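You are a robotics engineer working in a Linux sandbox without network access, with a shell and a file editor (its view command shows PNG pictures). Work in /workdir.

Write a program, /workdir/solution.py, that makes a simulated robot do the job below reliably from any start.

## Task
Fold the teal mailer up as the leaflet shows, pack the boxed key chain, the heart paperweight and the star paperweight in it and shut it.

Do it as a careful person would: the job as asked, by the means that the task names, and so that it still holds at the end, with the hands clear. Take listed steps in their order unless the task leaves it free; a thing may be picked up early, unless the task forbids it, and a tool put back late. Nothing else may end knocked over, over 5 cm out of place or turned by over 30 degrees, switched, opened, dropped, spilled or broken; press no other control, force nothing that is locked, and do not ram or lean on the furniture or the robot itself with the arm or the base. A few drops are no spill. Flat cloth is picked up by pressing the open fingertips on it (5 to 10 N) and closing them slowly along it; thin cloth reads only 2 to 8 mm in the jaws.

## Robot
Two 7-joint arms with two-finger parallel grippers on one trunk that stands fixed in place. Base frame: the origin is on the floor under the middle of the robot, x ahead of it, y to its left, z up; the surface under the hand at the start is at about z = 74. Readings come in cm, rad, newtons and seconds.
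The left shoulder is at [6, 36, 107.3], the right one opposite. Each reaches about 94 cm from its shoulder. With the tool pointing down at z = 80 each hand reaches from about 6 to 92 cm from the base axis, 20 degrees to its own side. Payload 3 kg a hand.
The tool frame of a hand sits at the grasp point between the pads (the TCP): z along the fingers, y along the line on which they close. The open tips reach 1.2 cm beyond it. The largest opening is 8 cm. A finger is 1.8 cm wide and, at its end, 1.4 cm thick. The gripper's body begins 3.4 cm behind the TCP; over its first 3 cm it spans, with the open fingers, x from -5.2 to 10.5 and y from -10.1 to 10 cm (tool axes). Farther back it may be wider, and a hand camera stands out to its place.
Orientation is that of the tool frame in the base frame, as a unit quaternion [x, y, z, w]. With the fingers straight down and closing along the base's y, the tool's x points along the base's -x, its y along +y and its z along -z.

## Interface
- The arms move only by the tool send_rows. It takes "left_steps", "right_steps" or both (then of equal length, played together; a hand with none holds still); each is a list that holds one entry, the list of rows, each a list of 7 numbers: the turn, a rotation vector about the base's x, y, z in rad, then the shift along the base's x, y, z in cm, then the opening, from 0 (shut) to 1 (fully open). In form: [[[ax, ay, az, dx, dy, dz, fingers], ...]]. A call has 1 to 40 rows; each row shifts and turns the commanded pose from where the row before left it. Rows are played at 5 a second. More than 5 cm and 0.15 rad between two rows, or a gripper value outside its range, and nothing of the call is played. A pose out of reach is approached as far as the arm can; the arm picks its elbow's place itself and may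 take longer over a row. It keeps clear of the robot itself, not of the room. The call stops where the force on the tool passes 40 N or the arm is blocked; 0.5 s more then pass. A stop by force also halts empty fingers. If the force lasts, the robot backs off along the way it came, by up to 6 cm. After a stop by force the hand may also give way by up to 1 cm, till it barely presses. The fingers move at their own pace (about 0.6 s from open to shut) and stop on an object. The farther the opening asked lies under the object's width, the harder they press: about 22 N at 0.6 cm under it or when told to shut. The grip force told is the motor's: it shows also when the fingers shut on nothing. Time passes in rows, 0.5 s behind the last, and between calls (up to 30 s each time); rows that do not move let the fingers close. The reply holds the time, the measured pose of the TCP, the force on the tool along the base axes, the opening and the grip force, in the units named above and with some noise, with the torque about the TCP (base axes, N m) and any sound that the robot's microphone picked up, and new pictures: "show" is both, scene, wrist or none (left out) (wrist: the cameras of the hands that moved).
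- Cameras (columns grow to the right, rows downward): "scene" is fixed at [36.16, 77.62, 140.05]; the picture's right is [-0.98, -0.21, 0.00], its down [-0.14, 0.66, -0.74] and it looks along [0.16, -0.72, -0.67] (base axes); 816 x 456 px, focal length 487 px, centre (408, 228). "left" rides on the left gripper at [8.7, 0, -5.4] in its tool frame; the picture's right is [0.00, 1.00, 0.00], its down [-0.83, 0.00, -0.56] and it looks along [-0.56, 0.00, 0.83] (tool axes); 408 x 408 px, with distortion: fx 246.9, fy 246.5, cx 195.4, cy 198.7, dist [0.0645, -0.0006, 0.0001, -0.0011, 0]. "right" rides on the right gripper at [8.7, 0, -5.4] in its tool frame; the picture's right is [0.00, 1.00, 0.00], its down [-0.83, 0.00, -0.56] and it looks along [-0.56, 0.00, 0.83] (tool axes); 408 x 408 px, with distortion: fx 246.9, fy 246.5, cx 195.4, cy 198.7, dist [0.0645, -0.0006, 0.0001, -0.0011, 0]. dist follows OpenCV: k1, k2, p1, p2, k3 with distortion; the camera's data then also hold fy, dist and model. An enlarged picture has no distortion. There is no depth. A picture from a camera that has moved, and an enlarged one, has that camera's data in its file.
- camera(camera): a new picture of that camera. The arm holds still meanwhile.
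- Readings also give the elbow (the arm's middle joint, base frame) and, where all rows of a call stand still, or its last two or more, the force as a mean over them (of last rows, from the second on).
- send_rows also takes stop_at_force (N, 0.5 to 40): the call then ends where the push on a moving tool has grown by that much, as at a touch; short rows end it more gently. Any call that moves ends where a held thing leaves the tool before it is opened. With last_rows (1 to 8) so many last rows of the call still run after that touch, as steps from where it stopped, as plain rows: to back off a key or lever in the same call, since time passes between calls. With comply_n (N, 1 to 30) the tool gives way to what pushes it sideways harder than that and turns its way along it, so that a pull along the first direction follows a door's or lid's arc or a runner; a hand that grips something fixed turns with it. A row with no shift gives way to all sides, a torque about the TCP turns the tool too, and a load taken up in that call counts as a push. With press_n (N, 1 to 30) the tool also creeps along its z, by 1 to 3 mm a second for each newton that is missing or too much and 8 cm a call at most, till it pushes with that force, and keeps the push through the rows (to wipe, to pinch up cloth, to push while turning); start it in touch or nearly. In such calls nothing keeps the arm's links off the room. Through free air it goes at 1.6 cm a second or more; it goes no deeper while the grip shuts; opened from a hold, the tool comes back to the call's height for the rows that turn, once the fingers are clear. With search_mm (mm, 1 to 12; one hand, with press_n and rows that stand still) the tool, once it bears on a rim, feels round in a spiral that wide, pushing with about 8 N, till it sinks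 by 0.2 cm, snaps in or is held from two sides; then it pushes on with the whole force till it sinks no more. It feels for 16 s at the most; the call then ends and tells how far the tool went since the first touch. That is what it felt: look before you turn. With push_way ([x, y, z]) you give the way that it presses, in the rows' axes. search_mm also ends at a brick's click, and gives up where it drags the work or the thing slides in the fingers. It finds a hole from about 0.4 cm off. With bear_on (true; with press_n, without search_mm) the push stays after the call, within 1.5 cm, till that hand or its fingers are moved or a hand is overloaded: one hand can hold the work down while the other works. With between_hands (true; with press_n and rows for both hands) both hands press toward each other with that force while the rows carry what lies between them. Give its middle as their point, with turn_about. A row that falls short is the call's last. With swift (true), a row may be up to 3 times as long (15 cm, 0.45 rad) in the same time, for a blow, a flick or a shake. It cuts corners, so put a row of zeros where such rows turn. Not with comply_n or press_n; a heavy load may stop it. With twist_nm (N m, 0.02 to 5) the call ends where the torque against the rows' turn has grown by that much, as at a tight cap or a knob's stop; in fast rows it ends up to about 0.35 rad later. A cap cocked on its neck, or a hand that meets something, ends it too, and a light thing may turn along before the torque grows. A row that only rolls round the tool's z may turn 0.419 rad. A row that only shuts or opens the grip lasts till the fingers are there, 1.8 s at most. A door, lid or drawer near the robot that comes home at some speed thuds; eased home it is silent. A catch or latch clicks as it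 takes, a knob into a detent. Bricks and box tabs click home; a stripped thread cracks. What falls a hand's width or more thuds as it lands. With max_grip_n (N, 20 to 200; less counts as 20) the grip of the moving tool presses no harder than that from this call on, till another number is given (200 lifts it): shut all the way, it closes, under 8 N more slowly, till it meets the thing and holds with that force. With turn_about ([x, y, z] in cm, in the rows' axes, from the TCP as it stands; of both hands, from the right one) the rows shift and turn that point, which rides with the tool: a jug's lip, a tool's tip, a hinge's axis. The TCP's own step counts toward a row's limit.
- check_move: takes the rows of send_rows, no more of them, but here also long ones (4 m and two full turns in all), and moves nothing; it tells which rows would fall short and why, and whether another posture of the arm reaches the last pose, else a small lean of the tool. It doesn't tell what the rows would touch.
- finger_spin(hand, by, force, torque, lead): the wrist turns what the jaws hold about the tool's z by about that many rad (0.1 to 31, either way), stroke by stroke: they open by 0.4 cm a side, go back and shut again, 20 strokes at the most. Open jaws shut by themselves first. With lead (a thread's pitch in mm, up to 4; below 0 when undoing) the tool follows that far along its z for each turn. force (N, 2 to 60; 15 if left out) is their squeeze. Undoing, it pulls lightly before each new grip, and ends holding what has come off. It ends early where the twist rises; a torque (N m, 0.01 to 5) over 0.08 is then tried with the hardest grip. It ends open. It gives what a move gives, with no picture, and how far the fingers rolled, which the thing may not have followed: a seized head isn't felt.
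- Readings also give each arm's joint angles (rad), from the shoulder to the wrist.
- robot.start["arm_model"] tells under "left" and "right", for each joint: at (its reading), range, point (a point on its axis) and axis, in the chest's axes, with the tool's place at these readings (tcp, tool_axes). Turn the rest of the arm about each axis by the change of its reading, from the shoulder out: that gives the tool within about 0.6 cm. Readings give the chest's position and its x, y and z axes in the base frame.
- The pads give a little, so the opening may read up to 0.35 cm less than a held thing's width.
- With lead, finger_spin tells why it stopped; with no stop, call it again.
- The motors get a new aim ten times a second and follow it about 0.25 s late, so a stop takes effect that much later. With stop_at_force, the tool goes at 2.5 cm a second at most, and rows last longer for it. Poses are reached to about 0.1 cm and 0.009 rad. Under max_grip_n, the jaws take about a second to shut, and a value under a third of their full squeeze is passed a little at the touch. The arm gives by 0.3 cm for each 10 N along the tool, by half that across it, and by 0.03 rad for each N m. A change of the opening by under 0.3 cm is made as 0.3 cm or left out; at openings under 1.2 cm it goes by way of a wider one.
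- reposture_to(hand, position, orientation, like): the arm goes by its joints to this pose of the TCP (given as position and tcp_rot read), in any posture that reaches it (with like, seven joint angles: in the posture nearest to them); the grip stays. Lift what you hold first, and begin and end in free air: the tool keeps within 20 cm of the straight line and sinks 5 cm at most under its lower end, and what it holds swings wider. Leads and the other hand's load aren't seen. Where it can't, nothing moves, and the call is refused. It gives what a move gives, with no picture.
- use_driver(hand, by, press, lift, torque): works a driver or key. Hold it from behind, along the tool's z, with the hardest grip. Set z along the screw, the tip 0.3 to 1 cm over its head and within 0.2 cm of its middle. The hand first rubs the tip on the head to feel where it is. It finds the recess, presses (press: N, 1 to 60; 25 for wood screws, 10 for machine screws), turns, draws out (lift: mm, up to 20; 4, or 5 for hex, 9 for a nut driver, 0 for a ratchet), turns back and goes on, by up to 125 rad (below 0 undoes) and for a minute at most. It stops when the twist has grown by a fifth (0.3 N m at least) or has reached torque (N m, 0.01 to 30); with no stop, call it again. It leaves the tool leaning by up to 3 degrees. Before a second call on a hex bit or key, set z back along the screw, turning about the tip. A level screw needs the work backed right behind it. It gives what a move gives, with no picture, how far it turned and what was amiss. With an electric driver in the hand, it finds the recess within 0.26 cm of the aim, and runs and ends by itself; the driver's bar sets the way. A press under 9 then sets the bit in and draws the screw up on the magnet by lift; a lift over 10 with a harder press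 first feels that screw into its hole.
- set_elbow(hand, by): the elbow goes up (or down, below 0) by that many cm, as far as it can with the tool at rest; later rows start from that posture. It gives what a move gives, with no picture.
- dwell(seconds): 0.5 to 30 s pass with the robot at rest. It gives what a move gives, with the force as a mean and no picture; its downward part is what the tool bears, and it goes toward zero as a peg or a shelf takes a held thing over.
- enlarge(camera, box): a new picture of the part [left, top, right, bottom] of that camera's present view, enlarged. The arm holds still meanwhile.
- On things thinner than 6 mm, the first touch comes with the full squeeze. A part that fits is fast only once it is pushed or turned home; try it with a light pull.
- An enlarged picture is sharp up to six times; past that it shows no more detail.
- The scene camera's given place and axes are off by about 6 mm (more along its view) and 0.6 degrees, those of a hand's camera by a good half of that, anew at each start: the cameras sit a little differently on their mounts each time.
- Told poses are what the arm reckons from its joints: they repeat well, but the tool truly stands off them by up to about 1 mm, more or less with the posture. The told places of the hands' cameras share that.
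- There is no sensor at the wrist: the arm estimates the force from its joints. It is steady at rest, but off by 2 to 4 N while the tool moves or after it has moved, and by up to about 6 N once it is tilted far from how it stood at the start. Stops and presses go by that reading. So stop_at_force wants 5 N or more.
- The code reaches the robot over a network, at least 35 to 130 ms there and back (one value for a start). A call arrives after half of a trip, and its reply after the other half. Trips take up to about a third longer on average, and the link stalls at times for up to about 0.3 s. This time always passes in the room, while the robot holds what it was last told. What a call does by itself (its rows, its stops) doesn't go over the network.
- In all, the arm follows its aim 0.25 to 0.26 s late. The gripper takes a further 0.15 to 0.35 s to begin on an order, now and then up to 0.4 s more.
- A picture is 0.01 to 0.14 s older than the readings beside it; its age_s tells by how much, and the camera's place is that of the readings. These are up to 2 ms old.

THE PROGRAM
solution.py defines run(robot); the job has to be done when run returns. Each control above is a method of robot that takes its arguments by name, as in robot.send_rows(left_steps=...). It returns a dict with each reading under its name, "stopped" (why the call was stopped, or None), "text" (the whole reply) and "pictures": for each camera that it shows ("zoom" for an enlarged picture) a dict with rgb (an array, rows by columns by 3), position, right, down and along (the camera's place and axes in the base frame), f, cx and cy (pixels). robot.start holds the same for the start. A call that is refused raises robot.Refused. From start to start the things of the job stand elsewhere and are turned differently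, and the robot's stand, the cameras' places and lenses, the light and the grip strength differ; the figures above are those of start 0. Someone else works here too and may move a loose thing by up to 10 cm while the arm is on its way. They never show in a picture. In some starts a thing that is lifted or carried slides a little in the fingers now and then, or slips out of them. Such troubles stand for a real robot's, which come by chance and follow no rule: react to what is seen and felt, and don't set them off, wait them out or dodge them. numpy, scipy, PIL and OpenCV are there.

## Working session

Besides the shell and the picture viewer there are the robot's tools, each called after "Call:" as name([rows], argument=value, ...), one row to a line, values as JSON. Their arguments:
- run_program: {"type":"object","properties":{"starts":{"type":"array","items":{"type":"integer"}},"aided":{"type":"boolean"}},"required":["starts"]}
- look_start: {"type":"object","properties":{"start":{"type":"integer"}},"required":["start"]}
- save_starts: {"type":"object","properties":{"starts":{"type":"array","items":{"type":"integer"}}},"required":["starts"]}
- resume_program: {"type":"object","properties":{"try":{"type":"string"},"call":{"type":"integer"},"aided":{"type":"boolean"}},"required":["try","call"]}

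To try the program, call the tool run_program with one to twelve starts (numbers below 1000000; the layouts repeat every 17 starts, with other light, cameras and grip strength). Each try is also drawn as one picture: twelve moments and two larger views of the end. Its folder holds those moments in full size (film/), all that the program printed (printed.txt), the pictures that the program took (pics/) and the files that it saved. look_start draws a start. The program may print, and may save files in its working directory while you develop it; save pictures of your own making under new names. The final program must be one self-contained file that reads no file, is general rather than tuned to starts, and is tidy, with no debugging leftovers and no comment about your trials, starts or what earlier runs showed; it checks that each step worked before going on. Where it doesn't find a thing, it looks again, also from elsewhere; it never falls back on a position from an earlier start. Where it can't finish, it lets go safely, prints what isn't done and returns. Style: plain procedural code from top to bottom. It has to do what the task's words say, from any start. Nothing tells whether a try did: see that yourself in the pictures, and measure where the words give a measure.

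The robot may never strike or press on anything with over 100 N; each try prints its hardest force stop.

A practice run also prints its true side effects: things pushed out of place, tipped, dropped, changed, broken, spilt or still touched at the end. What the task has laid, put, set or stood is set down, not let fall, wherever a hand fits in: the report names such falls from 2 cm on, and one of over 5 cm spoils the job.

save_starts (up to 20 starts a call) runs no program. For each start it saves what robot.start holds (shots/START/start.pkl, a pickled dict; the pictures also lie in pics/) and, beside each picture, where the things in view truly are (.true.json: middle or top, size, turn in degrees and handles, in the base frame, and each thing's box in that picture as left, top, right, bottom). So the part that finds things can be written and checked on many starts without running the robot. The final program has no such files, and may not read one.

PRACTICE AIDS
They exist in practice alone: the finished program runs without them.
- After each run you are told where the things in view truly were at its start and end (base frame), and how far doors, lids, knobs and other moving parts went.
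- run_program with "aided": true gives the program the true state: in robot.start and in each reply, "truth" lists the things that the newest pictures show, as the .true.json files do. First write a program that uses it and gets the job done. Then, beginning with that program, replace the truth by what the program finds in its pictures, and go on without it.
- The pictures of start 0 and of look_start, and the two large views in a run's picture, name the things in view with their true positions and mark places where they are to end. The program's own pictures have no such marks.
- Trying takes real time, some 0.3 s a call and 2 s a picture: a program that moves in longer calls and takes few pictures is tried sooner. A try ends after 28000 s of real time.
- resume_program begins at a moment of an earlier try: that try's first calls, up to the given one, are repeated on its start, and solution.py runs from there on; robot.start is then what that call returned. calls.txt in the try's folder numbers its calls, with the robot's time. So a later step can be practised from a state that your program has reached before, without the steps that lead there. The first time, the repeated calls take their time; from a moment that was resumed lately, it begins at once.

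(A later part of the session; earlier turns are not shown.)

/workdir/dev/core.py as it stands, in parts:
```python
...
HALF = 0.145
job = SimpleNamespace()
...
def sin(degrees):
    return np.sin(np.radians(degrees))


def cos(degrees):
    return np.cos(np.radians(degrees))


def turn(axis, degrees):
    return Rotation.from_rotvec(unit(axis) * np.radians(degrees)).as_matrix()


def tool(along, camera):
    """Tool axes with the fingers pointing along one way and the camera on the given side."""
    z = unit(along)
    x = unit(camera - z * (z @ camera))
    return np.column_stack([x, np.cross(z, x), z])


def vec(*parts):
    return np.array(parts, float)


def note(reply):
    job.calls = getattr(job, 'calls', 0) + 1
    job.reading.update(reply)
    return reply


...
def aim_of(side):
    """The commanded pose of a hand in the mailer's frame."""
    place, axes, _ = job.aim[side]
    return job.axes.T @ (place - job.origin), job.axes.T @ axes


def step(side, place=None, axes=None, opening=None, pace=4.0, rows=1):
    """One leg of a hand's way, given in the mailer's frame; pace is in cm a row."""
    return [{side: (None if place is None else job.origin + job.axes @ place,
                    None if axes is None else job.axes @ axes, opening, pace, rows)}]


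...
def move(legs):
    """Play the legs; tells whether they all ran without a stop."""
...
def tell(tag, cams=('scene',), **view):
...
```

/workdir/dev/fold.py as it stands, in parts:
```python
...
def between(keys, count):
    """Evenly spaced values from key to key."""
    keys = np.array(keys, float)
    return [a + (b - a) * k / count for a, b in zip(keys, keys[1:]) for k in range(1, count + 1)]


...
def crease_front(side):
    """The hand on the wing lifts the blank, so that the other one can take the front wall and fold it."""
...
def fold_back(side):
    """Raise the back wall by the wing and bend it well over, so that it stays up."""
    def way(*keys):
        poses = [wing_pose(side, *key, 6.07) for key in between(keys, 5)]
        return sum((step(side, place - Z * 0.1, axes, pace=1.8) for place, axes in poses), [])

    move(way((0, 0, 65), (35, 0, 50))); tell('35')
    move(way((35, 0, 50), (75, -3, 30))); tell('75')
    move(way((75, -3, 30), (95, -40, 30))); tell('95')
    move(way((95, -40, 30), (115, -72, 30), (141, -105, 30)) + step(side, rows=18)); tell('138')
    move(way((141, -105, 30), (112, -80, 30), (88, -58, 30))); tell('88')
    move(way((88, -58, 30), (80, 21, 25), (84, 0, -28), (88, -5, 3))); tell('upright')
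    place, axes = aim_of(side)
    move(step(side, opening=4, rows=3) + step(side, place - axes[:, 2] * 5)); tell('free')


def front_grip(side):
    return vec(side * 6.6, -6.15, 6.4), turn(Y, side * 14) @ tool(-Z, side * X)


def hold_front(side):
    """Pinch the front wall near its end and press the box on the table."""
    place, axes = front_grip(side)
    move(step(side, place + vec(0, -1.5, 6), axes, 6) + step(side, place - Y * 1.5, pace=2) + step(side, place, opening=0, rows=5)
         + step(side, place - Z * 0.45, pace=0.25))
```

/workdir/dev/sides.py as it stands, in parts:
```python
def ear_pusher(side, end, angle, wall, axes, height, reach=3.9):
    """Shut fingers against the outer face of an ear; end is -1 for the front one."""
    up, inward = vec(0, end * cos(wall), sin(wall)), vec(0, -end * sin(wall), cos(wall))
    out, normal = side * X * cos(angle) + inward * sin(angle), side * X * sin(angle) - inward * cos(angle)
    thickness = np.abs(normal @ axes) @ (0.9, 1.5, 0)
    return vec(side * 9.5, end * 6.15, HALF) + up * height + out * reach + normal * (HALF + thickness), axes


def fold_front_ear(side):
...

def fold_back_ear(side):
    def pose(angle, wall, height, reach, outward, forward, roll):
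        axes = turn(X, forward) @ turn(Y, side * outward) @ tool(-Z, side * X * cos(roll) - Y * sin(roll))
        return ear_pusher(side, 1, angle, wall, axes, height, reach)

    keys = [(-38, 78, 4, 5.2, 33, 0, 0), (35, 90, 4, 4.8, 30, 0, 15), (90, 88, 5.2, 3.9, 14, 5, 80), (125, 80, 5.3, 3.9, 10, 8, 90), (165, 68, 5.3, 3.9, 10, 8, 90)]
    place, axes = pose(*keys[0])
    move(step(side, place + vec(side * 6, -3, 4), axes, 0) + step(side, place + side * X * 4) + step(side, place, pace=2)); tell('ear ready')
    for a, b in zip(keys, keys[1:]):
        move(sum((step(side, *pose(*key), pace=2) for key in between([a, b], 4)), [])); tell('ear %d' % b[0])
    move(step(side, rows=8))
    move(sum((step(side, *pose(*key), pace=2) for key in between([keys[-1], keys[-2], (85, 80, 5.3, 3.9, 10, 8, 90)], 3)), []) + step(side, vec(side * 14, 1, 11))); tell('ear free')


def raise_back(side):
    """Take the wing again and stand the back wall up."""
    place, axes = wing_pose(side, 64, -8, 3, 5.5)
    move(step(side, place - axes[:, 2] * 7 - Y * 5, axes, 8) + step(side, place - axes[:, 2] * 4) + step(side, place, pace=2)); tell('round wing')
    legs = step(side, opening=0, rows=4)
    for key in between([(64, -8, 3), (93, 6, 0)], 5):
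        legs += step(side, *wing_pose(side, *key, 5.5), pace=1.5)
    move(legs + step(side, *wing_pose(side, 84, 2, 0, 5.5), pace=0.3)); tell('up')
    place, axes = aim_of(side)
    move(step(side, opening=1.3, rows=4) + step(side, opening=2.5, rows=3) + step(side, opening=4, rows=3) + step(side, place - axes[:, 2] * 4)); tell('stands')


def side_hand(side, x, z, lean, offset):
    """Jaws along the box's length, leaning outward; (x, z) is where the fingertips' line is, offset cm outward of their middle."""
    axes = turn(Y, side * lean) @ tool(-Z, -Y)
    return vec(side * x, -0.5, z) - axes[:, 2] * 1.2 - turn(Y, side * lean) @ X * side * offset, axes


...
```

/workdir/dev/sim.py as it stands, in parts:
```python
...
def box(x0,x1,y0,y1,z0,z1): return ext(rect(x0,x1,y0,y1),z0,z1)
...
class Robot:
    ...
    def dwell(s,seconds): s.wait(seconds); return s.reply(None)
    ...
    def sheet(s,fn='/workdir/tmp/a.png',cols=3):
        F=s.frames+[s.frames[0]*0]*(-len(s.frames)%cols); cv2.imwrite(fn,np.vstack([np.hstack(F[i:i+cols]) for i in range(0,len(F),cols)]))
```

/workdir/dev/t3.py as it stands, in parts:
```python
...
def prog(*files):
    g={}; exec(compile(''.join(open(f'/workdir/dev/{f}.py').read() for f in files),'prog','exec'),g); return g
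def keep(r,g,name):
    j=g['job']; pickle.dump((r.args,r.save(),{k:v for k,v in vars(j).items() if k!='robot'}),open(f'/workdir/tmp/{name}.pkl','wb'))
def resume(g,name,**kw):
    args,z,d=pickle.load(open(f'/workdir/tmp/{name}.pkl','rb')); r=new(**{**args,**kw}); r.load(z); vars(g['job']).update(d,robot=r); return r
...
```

```bash
cd /workdir/dev; cat sim.py t3.py t4.py t5.py t6.py m2.py m3.py; ls ../runs | tail -8; ls ../tmp | head -50
```

```text
"""Own replica of the mailer job (development only)."""
import numpy as np, mujoco, pickle, cv2, sys
from scipy.spatial.transform import Rotation as Rot
from scipy.spatial import ConvexHull
sys.path.insert(0,'/workdir/dev')
from layouts import truth as layout
T=0.145
def ext(P,z0=-T,z1=T): return [(x,y,z) for x,y in P for z in (z0,z1)]
def rect(x0,x1,y0,y1): return [(x0,y0),(x1,y0),(x1,y1),(x0,y1)]
def panels():
    """name,parent,hinge point,axis,crease length,polygons (flat frame)"""
    P=[('front wall','base',(0,-6.15),(-1,0,0),19.2,[rect(-9.6,-1,-13.5,-6.2),rect(1,9.6,-13.5,-6.2),rect(-1,1,-12.5,-6.2)]),
       ('back wall','base',(0,6.15),(1,0,0),19.2,[rect(-9.6,9.6,6.2,13.4)]),
       ('lid','back wall',(0,13.44),(1,0,0),17.4,[rect(-8.68,8.68,13.5,25.38)]),
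       ('tuck flap','lid',(0,25.4),(1,0,0),16.4,[rect(-8.2,8.2,25.45,30.05),rect(-6.2,6.2,30.05,32.05)]+[[(t*8.2,30.05),(t*7.6,31.45),(t*6.2,32.05),(t*6.2,30.05)] for t in (-1,1)])]
    for s,n in ((-1,'left'),(1,'right')):
        m=lambda Q,t=1:[(s*x,t*y) for x,y in Q]; ax=(0,-s,0)
        ear=[[(9.6,13.3),(12.9,13.0),(15.25,11.65),(9.6,11.65)],rect(9.6,15.25,6.9,11.65),[(15.25,6.9),(14.8,6.42),(9.6,6.42),(9.6,6.9)]]
        P+=[(n+' front ear','front wall',(s*9.5,0),ax,6.9,[m(e,-1) for e in ear]),(n+' back ear','back wall',(s*9.5,0),ax,6.9,[m(e) for e in ear]),
            (n+' lid wing','lid',(s*8.68,0),ax,11,[m([(8.72,13.75),(9.5,13.8),(11,14.5),(12.2,15.3),(13.5,16.7),(15.05,18.8),(8.72,18.8)]),m(rect(8.72,15.05,18.8,22.45)),m([(15.05,22.45),(8.72,24.7),(8.72,22.45)])]),
            (n+' outer wall','base',(s*9.82,0),ax,12.5,[m(rect(9.87,17.12,-6.28,6.28))]),
            (n+' wall top',n+' outer wall',(s*17.15,0),ax,12.2,[m(rect(17.17,17.78,-5.95,5.95))]),
            (n+' inner wall',n+' wall top',(s*17.8,0),ax,11.7,[m([(17.83,-5.85),(24.9,-5.55),(24.9,5.55),(17.83,5.85)]),m(rect(24.9,25.1,2.2,4.25)),m(rect(24.9,25.1,2.2,4.25),-1)])]
    return P
BASE=[rect(-8.95,8.95,-6.1,6.1)]+[[(s*x,y) for x,y in r] for s in (-1,1) for r in (rect(9.45,9.77,-6.1,6.1),rect(8.95,9.45,-1.95,1.95),rect(8.95,9.45,4.5,6.1),rect(8.95,9.45,-6.1,-4.5))]
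def box(x0,x1,y0,y1,z0,z1): return ext(rect(x0,x1,y0,y1),z0,z1)
def cyl(r,z0,z1,cx=0,cy=0): return ext([(cx+r*np.cos(a),cy+r*np.sin(a)) for a in np.arange(10)*np.pi/5],z0,z1)
HAND={'palm':box(-2.0,2.0,-10.1,10.1,-3.5,-3.4)+box(-2.6,2.6,-10.2,10.2,-5,-4.5)+box(-3.15,3.15,-10.2,10.2,-8.5,-6.5)+box(-3.15,3.15,-8,8,-10,-9.9),
      'cam':box(6.8,10.5,-2.3,2.3,-8.5,-3.6),'bracket':box(2,8,-1.5,1.5,-9.5,-6.5),'wrist':cyl(4.6,-27,-10)}
ITEMS={'boxed key chain':(5.2,8,.03),'heart paperweight':(4.6,4.4,.06),'star paperweight':(4.8,4.5,.05)}
class Arm:
    def __init__(s,am,chest):
        s.at=np.array(am['at']); s.rng=np.array(am['range']); s.P=np.array(am['point'])+chest; s.A=np.array(am['axis']); s.A/=np.linalg.norm(s.A,axis=1)[:,None]
        s.tcp=np.array(am['tcp'])+chest; s.R0=Rot.from_matrix(np.array(am['tool_axes']).T).as_matrix()
        s.K=np.array([[[0,-a[2],a[1]],[a[2],0,-a[0]],[-a[1],a[0],0]] for a in s.A]); s.KK=s.K@s.K; s.q=s.at.copy()
    def fk(s,q):
        R=np.eye(3); t=np.zeros(3); P=np.zeros((7,3)); A=np.zeros((7,3)); d=q-s.at
        Q=np.eye(3)+np.sin(d)[:,None,None]*s.K+(1-np.cos(d))[:,None,None]*s.KK
        for i in range(7):
            P[i]=R@s.P[i]+t; A[i]=R@s.A[i]; R=R@Q[i]; t=P[i]-R@s.P[i]
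        return R@s.tcp+t,R@s.R0,P,A
    def ik(s,p,R,q,it=12,pull=0.0):
        q=q.copy()
        for k in range(it):
            x,X,P,A=s.fk(q); e=np.r_[(p-x)/100,Rot.from_matrix(R@X.T).as_rotvec()*.3]
            if np.abs(e).max()<2e-4 and (k or not pull): break
            J=np.vstack([np.cross(A,x-P).T/100,A.T*.3]); w=np.ones(7)
            for _ in range(3):
                Jw=J*w; G=Jw.T@np.linalg.inv(Jw@Jw.T+1e-4*np.eye(6)); dq=w*(G@e)
                if k==0 and pull: z=pull*(s.at-q)*w; dq+=z-w*(G@(J@z))
                dq*=min(1,.3/max(1e-9,np.abs(dq).max())); bad=(q+dq<s.rng[:,0])|(q+dq>s.rng[:,1])
                if not (bad&(w>0)).any(): break
                w[bad]=0
            q=np.clip(q+dq,*s.rng.T)
        x,X,P,A=s.fk(q); return q,np.linalg.norm(p-x),np.linalg.norm(Rot.from_matrix(R@X.T).as_rotvec())
    def balls(s,q):
        x,X,P,A=s.fk(q); z=X[:,2]; B=[]
        seg=lambda a,b,r,n:[B.append([*(a+(b-a)*t),r]) for t in np.linspace(0,1,n)]
        seg(P[0],P[2],7,4); seg(P[3]-A[3]*5,P[3]+A[3]*5,7,2); f=A[4]*np.sign(A[4]@(P[4]-P[3]))
        seg(P[4]-f*28,P[4]-f*10,6,4); seg(P[5]-A[5]*2,P[5]+A[5]*2,5.5,2); seg(x-z*25,x-z*13,5,4)
        for y in (-7,-3.5,0,3.5,7): B.append([*(x+X@[0,y,-6.6]),3.3])
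        B.append([*(x+X@[8.5,0,-6]),2.7]); B.append([*(x+X@[0,0,-1]),1.8])
        return np.array(B)
class Robot:
    class Refused(Exception): pass
    def __init__(s,start=16,pose=None,mu=.55,grip=32,items=True,stiff=1.0):
        st=pickle.load(open(f'/workdir/shots/{start%17}/start.pkl','rb')); L=layout(start%17); s.L=L
        s.arm={h:Arm(st['arm_model'][h],np.array(st['chest position'])) for h in ('left','right')}
        c=pose or (*L['teal mailer']['centre'][:2],L['teal mailer']['yaw']); s.meshes=[]; s.V={}
        def geom(name,V,cls,extra=''):
            V=np.array(V,float); s.V[name]=V; lo,hi=V.min(0),V.max(0)
            if len(V)==8 and np.all(np.isclose(V,lo)|np.isclose(V,hi)):
                return f'<geom name="{name}" class="{cls}" type="box" pos="{f3((lo+hi)/200)}" size="{f3((hi-lo)/200)}" {extra}/>'
            s.meshes.append(f'<mesh name="{name}" vertex="{f3(V.ravel()/100)}"/>'); return f'<geom name="{name}" class="{cls}" type="mesh" mesh="{name}" {extra}/>'
        f3=lambda v:' '.join('%.6g'%x for x in v); s.P=panels()
        def kids(n):
            return ''.join(f'<body name="{a}"><joint name="{a}" pos="{hp[0]/100} {hp[1]/100} 0" axis="{f3(ax)}" armature="2e-5" damping="0.002" solreffriction="0.004 1" solimpfriction="0.99 0.999 0.001" frictionloss="0.01"/>'+''.join(geom(f'{a}#{i}',ext(q),'card') for i,q in enumerate(Q))+kids(a)+'</body>' for a,b,hp,ax,l,Q in s.P if b==n)
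        X=f'<body name="base" pos="{c[0]/100} {c[1]/100} {.74+T/100}" euler="0 0 {c[2]}"><freejoint/>'+''.join(geom(f'base#{i}',ext(q),'card') for i,q in enumerate(BASE))+kids('base')+'</body>'
        eq=act=''; s.items=[n for n in ITEMS if n in L] if items else []
        for n in s.items:
            a,b,m=ITEMS[n]; t=L[n]; X+=f'<body name="{n}" pos="{t["centre"][0]/100} {t["centre"][1]/100} .748" euler="0 0 {t["yaw"]}"><freejoint/>'+geom(n+'#0',box(-a/2,a/2,-b/2,b/2,-.8,.8),'item',f'mass="{m}"')+'</body>'
        for h in s.arm:
            ps=f'pos="{f3(np.array(st[h+"_position"])/100)}" quat="0 0 1 0"'
            X+=f'<body name="{h} aim" mocap="true" {ps}/><body name="{h}" gravcomp="1" {ps}><freejoint/><inertial pos="0 0 0" mass="2" diaginertia=".022 .022 .022"/>'+''.join(geom(f'{h} {k}#0',v,'hand') for k,v in HAND.items())
            for t,k in ((1,'a'),(-1,'b')):
                X+=f'<body name="{h} {k}" gravcomp="1"><inertial pos="0 0 0" mass=".05" diaginertia="1e-5 1e-5 1e-5"/><joint name="{h} {k}" type="slide" axis="0 {t} 0" range="0 .04" armature=".3"/>'+geom(f'{h} tip#{k}',box(-.9,.9,0,1.4*t,-.7,1.2),'hand')+geom(f'{h} shank#{k}',box(-.9,.9,.15*t,1.4*t,-.7,-.69)+box(-1.05,1.05,.15*t,2.6*t,-3.4,-3.39),'hand')+'</body>'
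                act+=f'<position name="{h} {k}" joint="{h} {k}" kp="4800" kv="60" forcerange="-{grip} {grip}"/>'
            X+='</body>'; eq+=f'<weld body1="{h} aim" body2="{h}" solref="-750 -36" solimp="0.5 0.5 0.01"/><joint joint1="{h} a" joint2="{h} b" solref="0.004 1" solimp="0.99 0.999 0.001"/>'
        xml=f'''<mujoco><option timestep="0.002" integrator="implicitfast" cone="elliptic" impratio="20" iterations="30"><flag multiccd="enable"/></option><default><geom friction="{mu} .005 .0001" solref="0.005 1" solimp="0.99 0.999 0.0003"/>
        <default class="card"><geom density="150" contype="1" conaffinity="3"/></default><default class="item"><geom contype="1" conaffinity="3"/></default><default class="hand"><geom contype="2" conaffinity="1" density="0"/></default></default>
        <asset>{''.join(s.meshes)}</asset><worldbody><geom name="table#0" type="plane" size="2 2 .1" pos="0 0 .74" contype="1" conaffinity="3" friction=".48 .005 .0001"/>{X}</worldbody><equality>{eq}</equality><actuator>{act}</actuator></mujoco>'''
        m=s.m=mujoco.MjModel.from_xml_string(xml); d=s.d=mujoco.MjData(m)
        s.N=[p[0] for p in s.P]; s.j=np.array([m.joint(n).id for n in s.N]); s.qa=m.jnt_qposadr[s.j]; s.da=m.jnt_dofadr[s.j]
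        s.ks=np.array([p[4] for p in s.P])*1.15e-4*stiff; s.ref=np.zeros(16); s.top=np.zeros(16); s.sg=np.zeros(16)
        s.gn=[m.geom(i).name for i in range(m.ngeom)]; s.ishand=np.array([n.startswith(('left ','right ')) and n.split()[1].split('#')[0] in (*HAND,'tip','shank') for n in s.gn])
        s.p={h:np.array(st[h+'_position']) for h in s.arm}; s.R={h:Rot.from_quat([0,1,0,0]) for h in s.arm}; s.g={h:8. for h in s.arm}; s.gw=dict(s.g); s.gq={h:[] for h in s.arm}
        for h in s.arm:
            for k in 'ab': d.joint(f'{h} {k}').qpos=.04; d.actuator(f'{h} {k}').ctrl=.04
        s.mid={h:m.body(h+' aim').mocapid[0] for h in s.arm}; s.bid={h:m.body(h).id for h in s.arm}
        s.ai={h:[m.actuator(f'{h} {k}').id for k in 'ab'] for h in s.arm}
        a=np.radians(c[2]); s.leaf=dict(centre=[c[0]-9*np.sin(a)+37.5,c[1]+9*np.cos(a)],yaw=90,size=[50,19,26.5])
        s.hits={}; s.notes={}; s.calls=0; s.frames=[]; s.pull=0.02
        for _ in range(10): s.tick()
        s.start={**st,**s.reply(None)}; s.start['pictures']={}
    def crease(s):
        th=np.degrees(s.d.qpos[s.qa]); s.top=np.maximum(s.top,np.abs(th)); r=s.ref
        tg=.6*np.sign(th)*np.maximum(0,np.abs(th)-14); grow=((tg>r)&(th>14)&(th>r+14))|((tg<r)&(th<-14)&(th<r-14))
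        r[grow]+=(tg-r)[grow]*.01/.8
        r[:]=np.where((r>0)&(th<r-31),th+31,r); r[:]=np.where((r<0)&(th>r+31),th-31,r)
        k=s.ks*np.interp(s.top,[24,35,50,70],[3.8,2.6,1.6,1]); m=s.m
        m.jnt_stiffness[s.j]=k*57.3; m.qpos_spring[s.qa]=np.radians(r); m.dof_frictionloss[s.da]=s.ks*np.interp(s.top,[5,30],[2,8])
    def tick(s):
        s.crease(); d=s.d
        for h in s.arm:
            q=s.gq[h]
            while q and q[0][0]<=d.time: s.g[h]=q.pop(0)[1]
            s.gw[h]+=np.clip((s.g[h] if s.g[h]>0 else -1.5)-s.gw[h],-.13,.13); d.ctrl[s.ai[h]]=s.gw[h]/200
        mujoco.mj_step(s.m,d,5)
    def watch(s):
        d=s.d; f=np.zeros(6)
        for i in range(d.ncon):
            a,b=d.contact.geom[i]
            if s.ishand[a] or s.ishand[b]:
                if s.ishand[b]: a,b=b,a
                mujoco.mj_contactForce(s.m,d,i,f)
                if f[0]>.02: k=(s.gn[a].split('#')[0],s.gn[b].split('#')[0]); s.hits[k]=max(s.hits.get(k,0),f[0])
        B={h:a.balls(a.q) for h,a in s.arm.items()}; l,r=B['left'],B['right']
        s.low('arms',(np.linalg.norm(l[:,None,:3]-r[None,:,:3],axis=2)-l[:,None,3]-r[None,:,3]).min())
        for h,b in B.items():
            s.low(h[0]+' table',(b[:-11,2]-b[:-11,3]).min()-74); a=s.arm[h]; mg=np.minimum(a.q-a.rng[:,0],a.rng[:,1]-a.q); s.low(h[0]+' q%d'%(mg.argmin()+1),mg.min()*10)
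            if s.leaf:
                t=s.leaf; u=Rot.from_euler('z',-t['yaw'],degrees=True).apply(b[:,:3]-[*t['centre'][:2],74]); w,dp,H=max(t['size'][:2])/2,min(t['size'][:2])/2,t['size'][2]
                if t['size'][0]<t['size'][1]: u=u[:,[1,0,2]]
                y=np.abs(u[:,1]); n=np.array([H,dp])/np.hypot(H,dp); gap=np.maximum((y-dp)*n[0]+u[:,2]*n[1],u[:,2]-H)
                s.low(h[0]+' leaflet',(np.hypot(np.maximum(np.abs(u[:,0])-w,0),np.maximum(gap,0))-b[:,3]).min())
    def low(s,k,v): s.notes[k]=min(s.notes.get(k,99),v)
    def report(s):
        t=' '.join(f'{a[0].upper()}.{a.split()[1]}>{b.replace("left ","l ").replace("right ","r ")}:{f:.0f}' for (a,b),f in s.hits.items() if 'tip' not in a or 'table' in b)
        t+=' '+' '.join(f'[{k} {v:.1f}]' for k,v in s.notes.items() if v<(1.5 if ' q' in k else 3)); s.hits={}; s.notes={}; return t.strip()
    def force(s,h): return (s.d.xpos[s.bid[h]]-s.d.mocap_pos[s.mid[h]])*3000
    def truth(s):
        d=s.d; out=[]
        for n,b in [('teal mailer','base')]+[(n,n) for n in s.items]:
            R=d.body(b).xmat.reshape(3,3); out.append(dict(name=n,centre=np.round(d.body(b).xpos*100,2).tolist(),yaw=round(float(np.degrees(np.arctan2(R[1,0],R[0,0]))),1),tilt=round(np.degrees(np.arccos(min(1,R[2,2]))))))
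        return out+[dict(name='teal mailer '+n,now=round(float(a),1)) for n,a in zip(s.N,np.degrees(d.qpos[s.qa]))]
    def reply(s,stop):
        d=s.d; r=dict(stopped=stop,text='',time_s=round(d.time,2),truth=s.truth(),pictures={})
        for h,a in s.arm.items():
            b=s.bid[h]; r[h+'_position']=np.round(d.xpos[b]*100,2).tolist(); r[h+'_tcp_rot']=list(d.xquat[b][[1,2,3,0]]); r[h+'_ft_force']=[round(float(x),1) for x in s.force(h)]; r[h+'_moment']=[0,0,0]
            r[h+'_grip_width']=round(float(d.joint(h+' a').qpos[0]+d.joint(h+' b').qpos[0])*100,2); r[h+'_gripper_force']=round(float(abs(d.actuator_force[s.ai[h]].mean())),1); r[h+'_joint angles']=[round(float(x),3) for x in a.q]
        return r
    def aim(s,h,p,R): s.d.mocap_pos[s.mid[h]]=p/100; s.d.mocap_quat[s.mid[h]]=R.as_quat()[[3,0,1,2]]
    def wait(s,t):
        for i in range(int(round(t*100))):
            s.tick()
            if i%20==19: s.watch()
    def send_rows(s,left_steps=None,right_steps=None,show=None,stop_at_force=None,max_grip_n=None,**kw):
        assert not kw,kw
        rows={h:np.array(v[0],float) for h,v in (('left',left_steps),('right',right_steps)) if v}; s.calls+=1; stop=None; n=len(next(iter(rows.values())))
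        for v in rows.values():
            if len(v)!=n or n>40 or np.linalg.norm(v[:,:3],axis=1).max()>.15 or np.linalg.norm(v[:,3:6],axis=1).max()>5 or v[:,6].min()<0 or v[:,6].max()>1: raise s.Refused('rows')
        F0={h:s.force(h) for h in rows}
        for i in range(n):
            W={}
            for h,v in rows.items():
                s.gq[h].append((s.d.time+.02,v[i,6]*8)); t=np.arange(1,21)[:,None]/20; p=s.p[h]+t*v[i,3:6]; R=Rot.from_rotvec(t*v[i,:3])*s.R[h]; W[h]=(p/100,R.as_quat()[:,[3,0,1,2]])
                s.p[h]=p[-1]; s.R[h]=R[-1]; a=s.arm[h]
                if np.abs(v[i,:6]).max()>0:
                    a.q,e,er=a.ik(p[-1],R[-1].as_matrix(),a.q,pull=s.pull)
                    if e>.15 or er>.02: s.low(h[0]+' SHORT',-max(e,er*10))
            for k in range(20):
                for h,(p,q) in W.items(): s.d.mocap_pos[s.mid[h]]=p[k]; s.d.mocap_quat[s.mid[h]]=q[k]
                s.tick()
                if k%5==4 and any(np.linalg.norm(s.force(h))>40+150*np.linalg.norm(rows[h][i,3:6])/20 for h in rows): stop='force 40 N in row %d'%i; break
            s.watch()
            if stop: break
        if stop:
            for h in s.arm:
                b=s.bid[h]; s.p[h]=s.d.xpos[b]*100; s.R[h]=Rot.from_quat(s.d.xquat[b][[1,2,3,0]]); s.aim(h,s.p[h],s.R[h])
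        s.wait(.6); return s.reply(stop)
    def dwell(s,seconds): s.wait(seconds); return s.reply(None)
    def camera(s,camera): s.wait(.1); return s.reply(None)
    def save(s):
        st=np.zeros(mujoco.mj_stateSize(s.m,mujoco.mjtState.mjSTATE_INTEGRATION)); mujoco.mj_getState(s.m,s.d,st,mujoco.mjtState.mjSTATE_INTEGRATION)
        return (st,s.ref.copy(),s.top.copy(),dict(s.p),dict(s.R),dict(s.g),dict(s.gw),{h:a.q.copy() for h,a in s.arm.items()})
    def load(s,z):
        st,s.ref,s.top,s.p,s.R,s.g,s.gw,q=z; mujoco.mj_setState(s.m,s.d,st,mujoco.mjtState.mjSTATE_INTEGRATION); s.crease(); mujoco.mj_forward(s.m,s.d)
        for h in q: s.arm[h].q=q[h]
        s.start={**s.start,**s.reply(None)}
    def draw(s,eye=(-40,-55,50),at=(0,4,6),size=(330,250),f=480,text=''):
        d=s.d; Rb=d.body('base').xmat.reshape(3,3); Z=Rot.from_euler('z',np.arctan2(Rb[1,0],Rb[0,0])).as_matrix(); c=d.body('base').xpos*[100,100,0]+[0,0,74]
        e=c+Z@eye; z=c+Z@at-e; z/=np.linalg.norm(z); x=np.cross(z,[0,0,1]); x/=np.linalg.norm(x); C=np.array([x,np.cross(z,x),z]); w,h=size
        im=np.full((h,w,3),(170,205,225),np.uint8); zb=np.zeros((h,w)); light=np.array([.3,-.5,.8])
        if not hasattr(s,'hull'): s.hull={n:ConvexHull(V).simplices for n,V in s.V.items()}
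        for n,V in s.V.items():
            if 'wrist' in n: V=V.copy(); V[:,2]=np.maximum(V[:,2],-13)
            g=s.m.geom(n); b=g.bodyid[0]; Q=(V@d.xmat[b].reshape(3,3).T+d.xpos[b]*100-e)@C.T; U=Q[:,:2]/Q[:,2:]*f+[w/2,h/2]
            col=np.array((90,90,90) if 'tip' in n or 'cam' in n else (240,200,200) if s.ishand[g.id] and n[0]=='l' else (200,200,250) if s.ishand[g.id] else (60,60,220) if 'ear#' in n else (60,200,220) if 'wing' in n else (200,100,200) if 'paper' in n or 'key' in n else (220,160,60) if 'inner' in n or 'tuck' in n else (150,160,20))
            for t in s.hull[n]:
                lo=np.maximum(U[t].min(0).astype(int),0); hi=np.minimum(U[t].max(0).astype(int)+2,[w,h])
                if (hi<=lo).any() or Q[t,2].min()<1: continue
                N=np.cross(Q[t[1]]-Q[t[0]],Q[t[2]]-Q[t[0]]); nn=np.linalg.norm(N); k=N@Q[t[0]]
                if nn<1e-9 or abs(k)<1e-9: continue
                mk=np.zeros((hi[1]-lo[1],hi[0]-lo[0]),np.uint8); cv2.fillConvexPoly(mk,np.round((U[t]-lo)*8).astype(np.int32),1,8,3)
                iz=np.clip((N[0]*(np.arange(lo[0],hi[0])[None]-w/2)/f+N[1]*(np.arange(lo[1],hi[1])[:,None]-h/2)/f+N[2])/k,1/Q[t,2].max(),1/Q[t,2].min())
                sl=np.s_[lo[1]:hi[1],lo[0]:hi[0]]; ok=(mk>0)&(iz>zb[sl]); zb[sl][ok]=iz[ok]; im[sl][ok]=col*(.45+.55*abs(N@C@Z@light)/nn)
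        cv2.putText(im,text,(3,12),0,.42,(0,0,0)); return im
    def snap(s,text='',**kw): s.frames.append(s.draw(text=text,**kw))
    def sheet(s,fn='/workdir/tmp/a.png',cols=3):
        F=s.frames+[s.frames[0]*0]*(-len(s.frames)%cols); cv2.imwrite(fn,np.vstack([np.hstack(F[i:i+cols]) for i in range(0,len(F),cols)]))
import sys,time,pickle; sys.path.insert(0,'/workdir/dev')
import sim,numpy as np
def prog(*files):
    g={}; exec(compile(''.join(open(f'/workdir/dev/{f}.py').read() for f in files),'prog','exec'),g); return g
def keep(r,g,name):
    j=g['job']; pickle.dump((r.args,r.save(),{k:v for k,v in vars(j).items() if k!='robot'}),open(f'/workdir/tmp/{name}.pkl','wb'))
def resume(g,name,**kw):
    args,z,d=pickle.load(open(f'/workdir/tmp/{name}.pkl','rb')); r=new(**{**args,**kw}); r.load(z); vars(g['job']).update(d,robot=r); return r
def new(**kw):
    r=sim.Robot(**kw); r.args=kw; r.film=True; r.view={}; return r
if __name__=='__main__':
    g=prog('core','fold'); globals().update(g); r=new(start=16); begin(r); locate(); job.camera=-1; s=-1
    move(step(s,vec(-12,20,12),tool(-Z,-Y)))
    for k in range(2): locate(); prise_wing(s); tell('prise')
    locate(); hook_wing(s,job.truth['left lid wing']['now']); tell('hook'); locate()
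    drag(s,vec(48,17,74),-90); tell('drag'); locate(); keep(r,g,'dragged'); r.frames=[]
    fold_front(s); fold_back(s); keep(r,g,'walls'); r.sheet(cols=4)
from t3 import *
g=prog('core','fold'); globals().update(g); r=resume(g,'dragged',**eval('dict(%s)'%(sys.argv[1] if len(sys.argv)>1 else ''))); s=-1
crease_front(s); hold_front(-s); tell('holds'); fold_back(s); keep(r,g,'walls'); r.sheet(cols=4)
from t3 import *
g=prog('core','fold','sides'); globals().update(g); r=resume(g,'walls',**eval('dict(%s)'%(sys.argv[1] if len(sys.argv)>1 else ''))); s=-1
fold_front_ear(s); fold_back_ear(s); keep(r,g,'ears'); r.sheet(cols=4)
from t3 import *
g=prog('core','fold','sides'); globals().update(g); r=resume(g,'ears',**eval('dict(%s)'%(sys.argv[1] if len(sys.argv)>1 else ''))); s=-1
r.view=dict(eye=(-22,-48,22),at=(-8,0,7),f=430)
raise_back(s); raise_side(s); keep(r,g,'raised'); roll_side(s); keep(r,g,'side1'); r.sheet(cols=4)


def run(robot):
    begin(robot); locate(); job.camera = -1; s = side = -1
    def way(*keys):
        poses = [wing_pose(side, *key, 6.07) for key in between(keys, 5)]
        return sum((step(side, place - Z * 0.1, axes, pace=1.8) for place, axes in poses), [])
    note(robot.dwell(seconds=8))
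    job.aim[s] = (job.aim[s][0] - job.axes @ vec(-0.2, 0.3, 0.6), *job.aim[s][1:])
    move(way((150, -112, 30), (112, -80, 30), (88, -58, 30))); tell('88')
    move(way((88, -58, 30), (86, 17, 25), (86, 0, -28), (86, -5, 3))); tell('upright')
    place, axes = aim_of(side)
    move(step(side, opening=4, rows=3) + step(side, place - axes[:, 2] * 5)); tell('free'); relocate()
    fold_front_ear(s); fold_back_ear(s); raise_back(s); relocate(); raise_side(s); roll_side(s)


def run(robot):
    begin(robot); job.origin, job.axes = vec(50, -33, TABLE), turn(Z, -90); job.truth = {}
    s = 1
    tests = [(0, 0), (90, 35), (90, 45), (90, 60), (90, 75), (45, 45), (45, 65), (0, 35), (0, 60), (-45, 45), (-45, 65), (-75, 50), (-75, 65), (-90, 50), (-90, 62), (-90, 75)]
    for roll, lean in tests:
        axes = turn(Y, lean) @ tool(-Z, X * sin(roll) - Y * cos(roll))
        try:
            move(step(s, vec(0, 0, 13), None) + step(s, vec(0, 0, 13), axes))
        except Exception as e:
            print('skip', roll, lean); continue
        for rows in ([[0, 0, 0, 0, 0, -0.5, 0]] * 26,):
            r = note(robot.send_rows(right_steps=[rows], stop_at_force=6))
        p, R = measured(s); job.aim[s] = (p, R, 0)
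        print(roll, lean, 'down in tool', np.round(-R[2], 3), 'z %.2f' % (p[2] - 74), np.round(r['right_ft_force']), np.round(r['right_moment'], 2), (r['stopped'] or '')[:20], r['right_joint angles'][6])
031_start11
031_start16
032_start16
033_start16
034_start16
035_start16
036_start16
037_start16
a.png
dragged.pkl
ears.pkl
geo.py
m0.png
m1.png
m2.png
o.py
raised.pkl
side1.pkl
walls.pkl
```

View /workdir/start0/pics/000_scene.png

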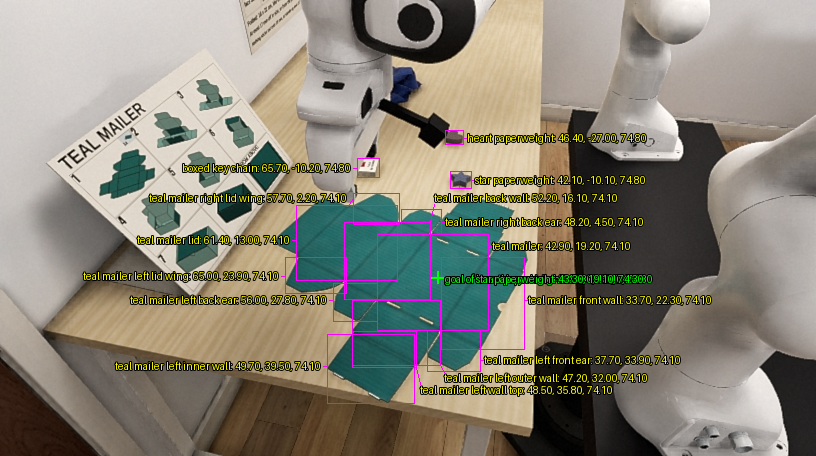

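```bash
cd /workdir/dev; python - <<'E'
import re
s=open('sim.py').read()
s=s.replace("[(15.25,6.9),(14.8,6.42),(9.6,6.42),(9.6,6.9)]","[(15.25,6.9),(14.8,6.5),(9.6,6.5),(9.6,6.9)]")
s=s.replace("'cam':box(6.8,10.5,-2.3,2.3,-8.5,-3.6),","'cam':box(6.8,10.3,-2.3,2.3,-8.5,-5.4)+box(7.2,8.2,-2.3,2.3,-4.4,-4.3),'bump':box(-5.3,-2,-1.6,1.6,-8,-4.7),")
open('sim.py','w').write(s)
s=open('fold.py').read()
a=s.index("    move(way((0, 0, 65), (35, 0, 50)))"); b=s.index("    place, axes = aim_of(side)\n    move(step(side, opening=4, rows=3) + step(side, place - axes[:, 2] * 5)); tell('free')")
s=s[:a]+"""    move(way((0, 0, 65), (35, 0, 50), (75, -3, 30), (95, -40, 30), (115, -72, 30), (141, -105, 30), (152, -114, 30))); tell('150')
    note(job.robot.dwell(seconds=12))
    move(way((152, -114, 30), (112, -80, 30), (88, -58, 30))); tell('88')
"""+s[b:]
s+='''

def release_front(side):
    place, axes = front_grip(side)
    move(step(side, place, pace=0.25) + step(side, opening=1.5, rows=3) + step(side, place - Y * 1.3, opening=5, rows=3) + step(side, place + vec(side * 2, -1.3, 6)))
'''
open('fold.py','w').write(s)
s=open('sides.py').read()
a=s.index("def fold_back_ear"); b=s.index("def side_hand")
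s=s[:a]+'''def fold_back_ear(side):
    def pose(angle, wall, height, reach, outward, forward):
        return ear_pusher(side, 1, angle, wall, turn(X, forward) @ turn(Y, side * outward) @ tool(-Z, -Y), height, reach)

    keys = [(-25, 78, 5.6, 4.6, 12, 12), (35, 88, 5.3, 4.3, 12, 12), (90, 86, 5.0, 4.2, 8, 10), (130, 76, 4.7, 4.2, 4, 8), (172, 66, 4.5, 4.2, 3, 5)]
    place, axes = pose(*keys[0])
    move(step(side, place + vec(side * 5, -3, 5), axes, 0) + step(side, place + side * X * 4) + step(side, place, pace=2)); tell('ear ready')
    for a, b in zip(keys, keys[1:]):
        move(sum((step(side, *pose(*key), pace=2) for key in between([a, b], 4)), [])); tell('ear %d' % b[0])
    move(step(side, rows=15))
    move(sum((step(side, *pose(*key), pace=2) for key in between([keys[-1], keys[-2], (80, 76, 5.3, 4.2, 8, 10)], 3)), []) + step(side, vec(side * 12, 2, 11))); tell('ear free')


def raise_back(side):
    """Pinch the back ear and stand the back wall up by it."""
    def pose(wall):
        frame = turn(X, wall - 90)
        return vec(side * 9.5, 6.15, HALF) + frame @ vec(0, -3.4, 5.9), turn(X, 12) @ frame @ tool(-Z, -Y)

    place, axes = pose(72)
    move(step(side, place + Z * 4, axes, 5) + step(side, place, pace=2) + step(side, opening=0, rows=5)); tell('ear pinched')
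    legs = []
    for wall, in between([[72], [92]], 5):
        legs += step(side, *pose(wall))
    move(legs + step(side, rows=2)); tell('up')
    place, axes = pose(87)
    move(step(side, place, axes, rows=3) + step(side, opening=3, rows=4) + step(side, place + Z * 4)); tell('stands')


'''+s[b:]
open('sides.py','w').write(s)
E
cat > t4.py <<'E'
from t3 import *
g=prog('core','fold'); globals().update(g); r=resume(g,'dragged',**eval('dict(%s)'%(sys.argv[1] if len(sys.argv)>1 else ''))); s=-1
crease_front(s); hold_front(-s); tell('holds'); fold_back(s); release_front(-s); tell('released'); move(step(-s,vec(-s*16,-6,14))); move(step(s,vec(s*14,0,20))); hold_front(s); tell('holds'); keep(r,g,'walls'); r.sheet(cols=4)
E
cat > t5.py <<'E'
from t3 import *
g=prog('core','fold','sides'); globals().update(g); r=resume(g,'walls',**eval('dict(%s)'%(sys.argv[1] if len(sys.argv)>1 else ''))); s=1
r.view=dict(eye=(50,-25,40),at=(5,4,6))
fold_front_ear(s); fold_back_ear(s); raise_back(s); keep(r,g,'ears'); r.sheet(cols=4)
E
time python t4.py && time python t5.py
```

```text
#2  38 lowered: d -0.0,0.1,1.3 0/7 | F2 B4 lid3 | L -1,-0,4 w0.27 R -0,-0,-0 w4.01 R.shank>front wall:0
#3  40 pinched: d -0.0,-0.2,0.6 0/4 | F46 lid-0 | L -0,-6,5 w0.27 R -1,4,0 w0.28 R.shank>front wall:4
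#4  46 122: d 0.1,0.2,0.5 0/4 | F120 | L -0,3,4 w0.27 R 1,-5,1 w0.27 [arms 2.8]
#5  48 released: d -0.0,0.0,0.2 0/0 | F69 B-0 | L 0,-1,3 w0.27 R 0,0,0 w4.00 
#6  52 holds: d -0.0,-0.1,0.2 0/0 | F90 | L 1,-2,3 w0.27 R -1,-1,15 w0.27 
#7  59 150: d -0.0,-0.1,0.1 0/0 | B148 lid-110 lbe-30 lw28 rbe-28 | L -7,4,11 w0.27 R -0,-1,13 w0.27 
#9  74 88: d 0.0,-0.0,0.2 -0/0 | B86 lid-57 lbe-12 lw30 rbe-10 | L -0,0,-0 w0.27 R -0,-1,10 w0.27 
#10  76 free: d 0.0,-0.0,0.1 -0/0 | B79 | L 0,0,0 w4.00 R -0,-1,10 w0.27 
#11  78 released: d 0.0,0.5,0.1 1/0 | F69 B77 lid-60 | L 0,0,0 w4.00 R 0,0,0 w5.00 R.shank>front wall:0
#14  85 holds: d 0.1,-0.2,0.2 -0/0 | F90 B73 lid-63 | L 1,-2,23 w0.28 R 0,0,0 w5.00 
#15  88 ear ready: d 0.1,-0.2,0.2 -0/0 |  | L 1,-2,22 w0.28 R 0,0,0 w-0.32 
#16  94 ear in: d -0.1,0.2,0.2 2/0 | lbe-10 rfe164 | L 1,-1,20 w0.28 R 1,1,-0 w-0.33 [arms 2.5]
#17  95 ear free: d -0.1,0.2,0.2 2/0 | rfe97 | L 1,-1,19 w0.28 R 0,0,0 w-0.32 
#18  97 ear ready: d -0.2,0.2,0.2 2/0 | rbe-2 | L 1,-0,19 w0.27 R 1,0,0 w-0.33 R.shank>r lid wing:2 R.shank>r back ear:1
#19  99 ear 35: d -0.0,0.0,0.2 0/0 | B105 lid-66 rbe10 rw-4 | L -0,-1,18 w0.27 R 2,3,1 w-0.33 R.shank>r back ear:1 R.bump>r lid wing:0
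#20 100 ear 90: d -0.5,-0.6,0.6 -1/2 | B129 lid-81 lw21 lo2 rbe14 rw-38 ro-9 rt6 | L -19,-10,14 w0.28 R 21,11,15 w-0.41 R.bump>r lid wing:2 R.shank>r lid wing:6 R.palm>lid:2 L.palm>l lid wing:4
#21 102 ear 130: d -1.2,0.0,0.3 3/1 | B135 lid-89 lw23 lo1 rfe95 rbe5 rw-84 ro-3 rt2 | L -20,-6,10 w0.28 R 22,9,5 w-0.40 R.palm>lid:7 L.palm>l lid wing:3 R.shank>r lid wing:16
#22 103 ear 172: d -2.8,0.9,0.1 15/0 | F92 lid-105 rbe0 rw-92 ro-0 rt0 | L -17,-7,6 w0.60 R 22,1,14 w-0.43 R.shank>r lid wing:24 [arms 1.9]
#24 109 ear free: d -0.6,-0.1,0.1 -1/0 | F90 B66 lid-68 lw26 rw-55 | L -1,-1,5 w0.27 R 0,0,0 w-0.32 R.shank>r lid wing:20 L.palm>lid:1 [arms 1.9]
#25 111 ear pinched: d -0.6,-0.1,0.1 -1/0 |  | L -1,-1,5 w0.27 R 0,0,0 w-0.32 
#26 113 up: d -0.6,-0.1,0.1 -1/0 | rfe94 rw-53 | L -1,-1,4 w0.27 R 0,0,0 w-0.32 
#27 116 stands: d -0.6,-0.1,0.1 -1/0 | rbe-2 | L -1,-1,4 w0.27 R 0,0,0 w3.00 
real	0m10.611s
user	0m10.422s
sys	0m0.153s

real	0m12.652s
user	0m12.709s
sys	0m0.072s
```

View /workdir/tmp/a.png

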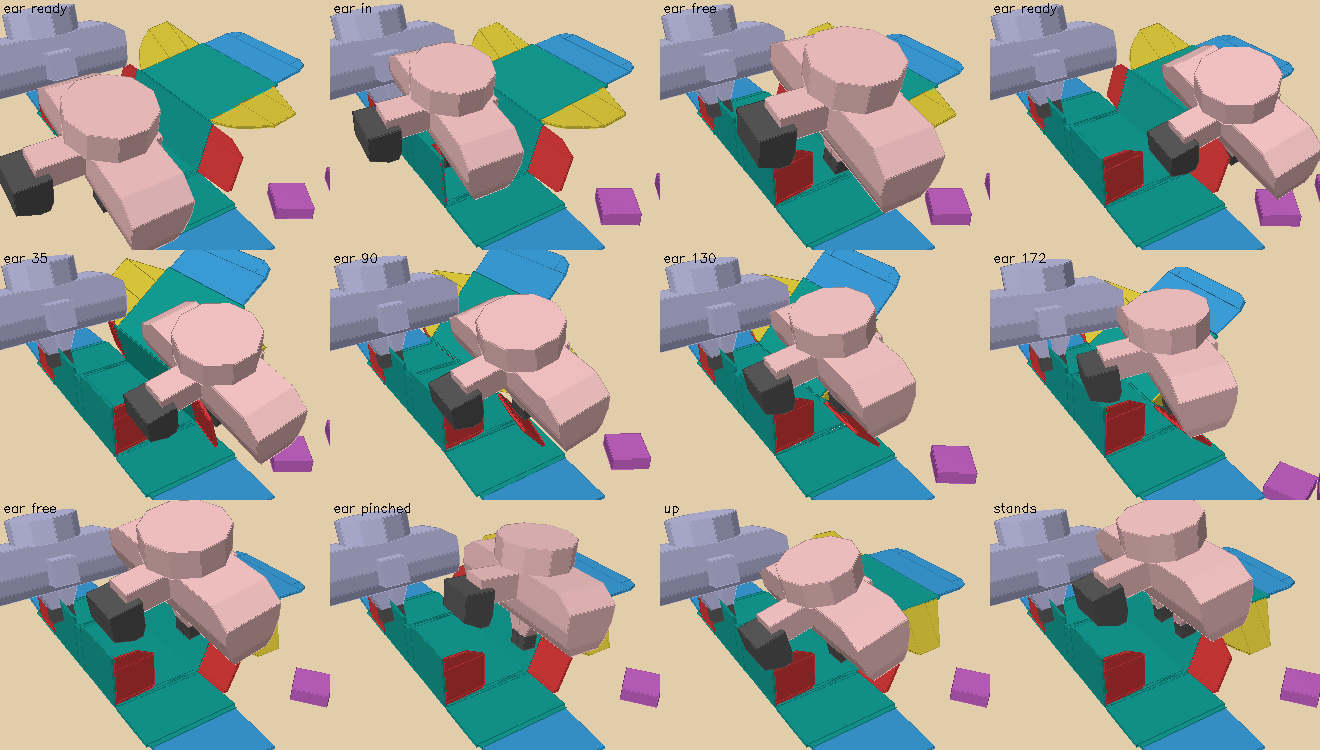

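```bash
cd /workdir/dev; python - <<'E'
s=open('sides.py').read()
a=s.index("def fold_back_ear"); b=s.index("def raise_back")
s=s[:a]+'''def fold_back_ear(side):
    def pose(angle, wall, height, reach, outward, forward, roll):
        axes = turn(X, forward) @ turn(Y, side * outward) @ tool(-Z, side * X * cos(roll) - Y * sin(roll))
        return ear_pusher(side, 1, angle, wall, axes, height, reach)

    keys = [(-30, 74, 3.4, 5.8, 36, 0, 0), (40, 90, 3.4, 5.2, 32, 0, 20), (90, 88, 4.8, 4.2, 14, 8, 80), (130, 78, 4.6, 4.2, 6, 8, 90), (172, 68, 4.5, 4.2, 4, 5, 90)]
    place, axes = pose(*keys[0])
    move(step(side, place + vec(side * 6, -3, 5), axes, 0) + step(side, place + vec(side * 4, 0, 1)) + step(side, place, pace=2)); tell('ear ready')
    for a, b in zip(keys, keys[1:]):
        move(sum((step(side, *pose(*key), pace=2) for key in between([a, b], 4)), [])); tell('ear %d' % b[0])
    move(step(side, rows=15))
    move(sum((step(side, *pose(*key), pace=2) for key in between([keys[-1], keys[-2], (80, 76, 5.3, 4.2, 8, 10, 90)], 3)), []) + step(side, vec(side * 12, 2, 11))); tell('ear free')


'''+s[b:]
open('sides.py','w').write(s)
E
time python t5.py
```

```text
#15  88 ear ready: d 0.1,-0.2,0.2 -0/0 |  | L 1,-2,22 w0.28 R 0,0,0 w-0.32 
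#16  94 ear in: d -0.1,0.2,0.2 2/0 | lbe-10 rfe164 | L 1,-1,20 w0.28 R 1,1,-0 w-0.33 [arms 2.5]
#17  95 ear free: d -0.1,0.2,0.2 2/0 | rfe97 | L 1,-1,19 w0.28 R 0,0,0 w-0.32 
#18  99 ear ready: d -0.2,0.3,0.2 2/0 | B78 lid-66 rbe-8 rw-2 | L 0,-0,18 w0.28 R 6,1,6 w-0.32 R.cam>heart paperweight:7 R.palm>r lid wing:1 R.bump>r lid wing:2 R.shank>r back ear:0
#19 101 ear 40: d -0.0,-0.1,0.2 0/0 | B86 rfe96 rbe43 rw-0 | L 0,-1,17 w0.27 R 0,1,-0 w-0.33 R.shank>r back ear:1
#20 103 ear 90: d -0.0,-0.1,0.2 0/0 | B70 rbe90 | L 0,-1,17 w0.27 R 1,-0,-0 w-0.33 
#21 104 ear 130: d -0.0,-0.0,0.2 0/0 | B66 rbe126 | L 0,-1,16 w0.27 R 1,-0,0 w-0.33 
#22 106 ear 172: d -0.0,-0.0,0.2 0/0 | B60 rbe172 | L 0,-1,16 w0.27 R 1,-1,0 w-0.33 [arms 1.9]
#24 112 ear free: d -0.0,-0.0,0.2 0/0 | B65 rfe93 rbe102 | L 0,-1,14 w0.27 R 0,0,0 w-0.32 [arms 1.9]
#25 114 ear pinched: d -0.0,-0.0,0.1 0/0 | rbe90 | L 0,-1,14 w0.27 R -1,-0,0 w0.28 
#26 116 up: d -0.0,-0.0,0.2 0/0 | B85 | L 0,-1,13 w0.27 R -1,0,0 w0.28 
#27 118 stands: d -0.0,-0.0,0.2 0/0 | B79 | L 0,-1,12 w0.27 R 0,0,0 w3.00 
real	0m6.462s
user	0m5.961s
sys	0m0.269s
```

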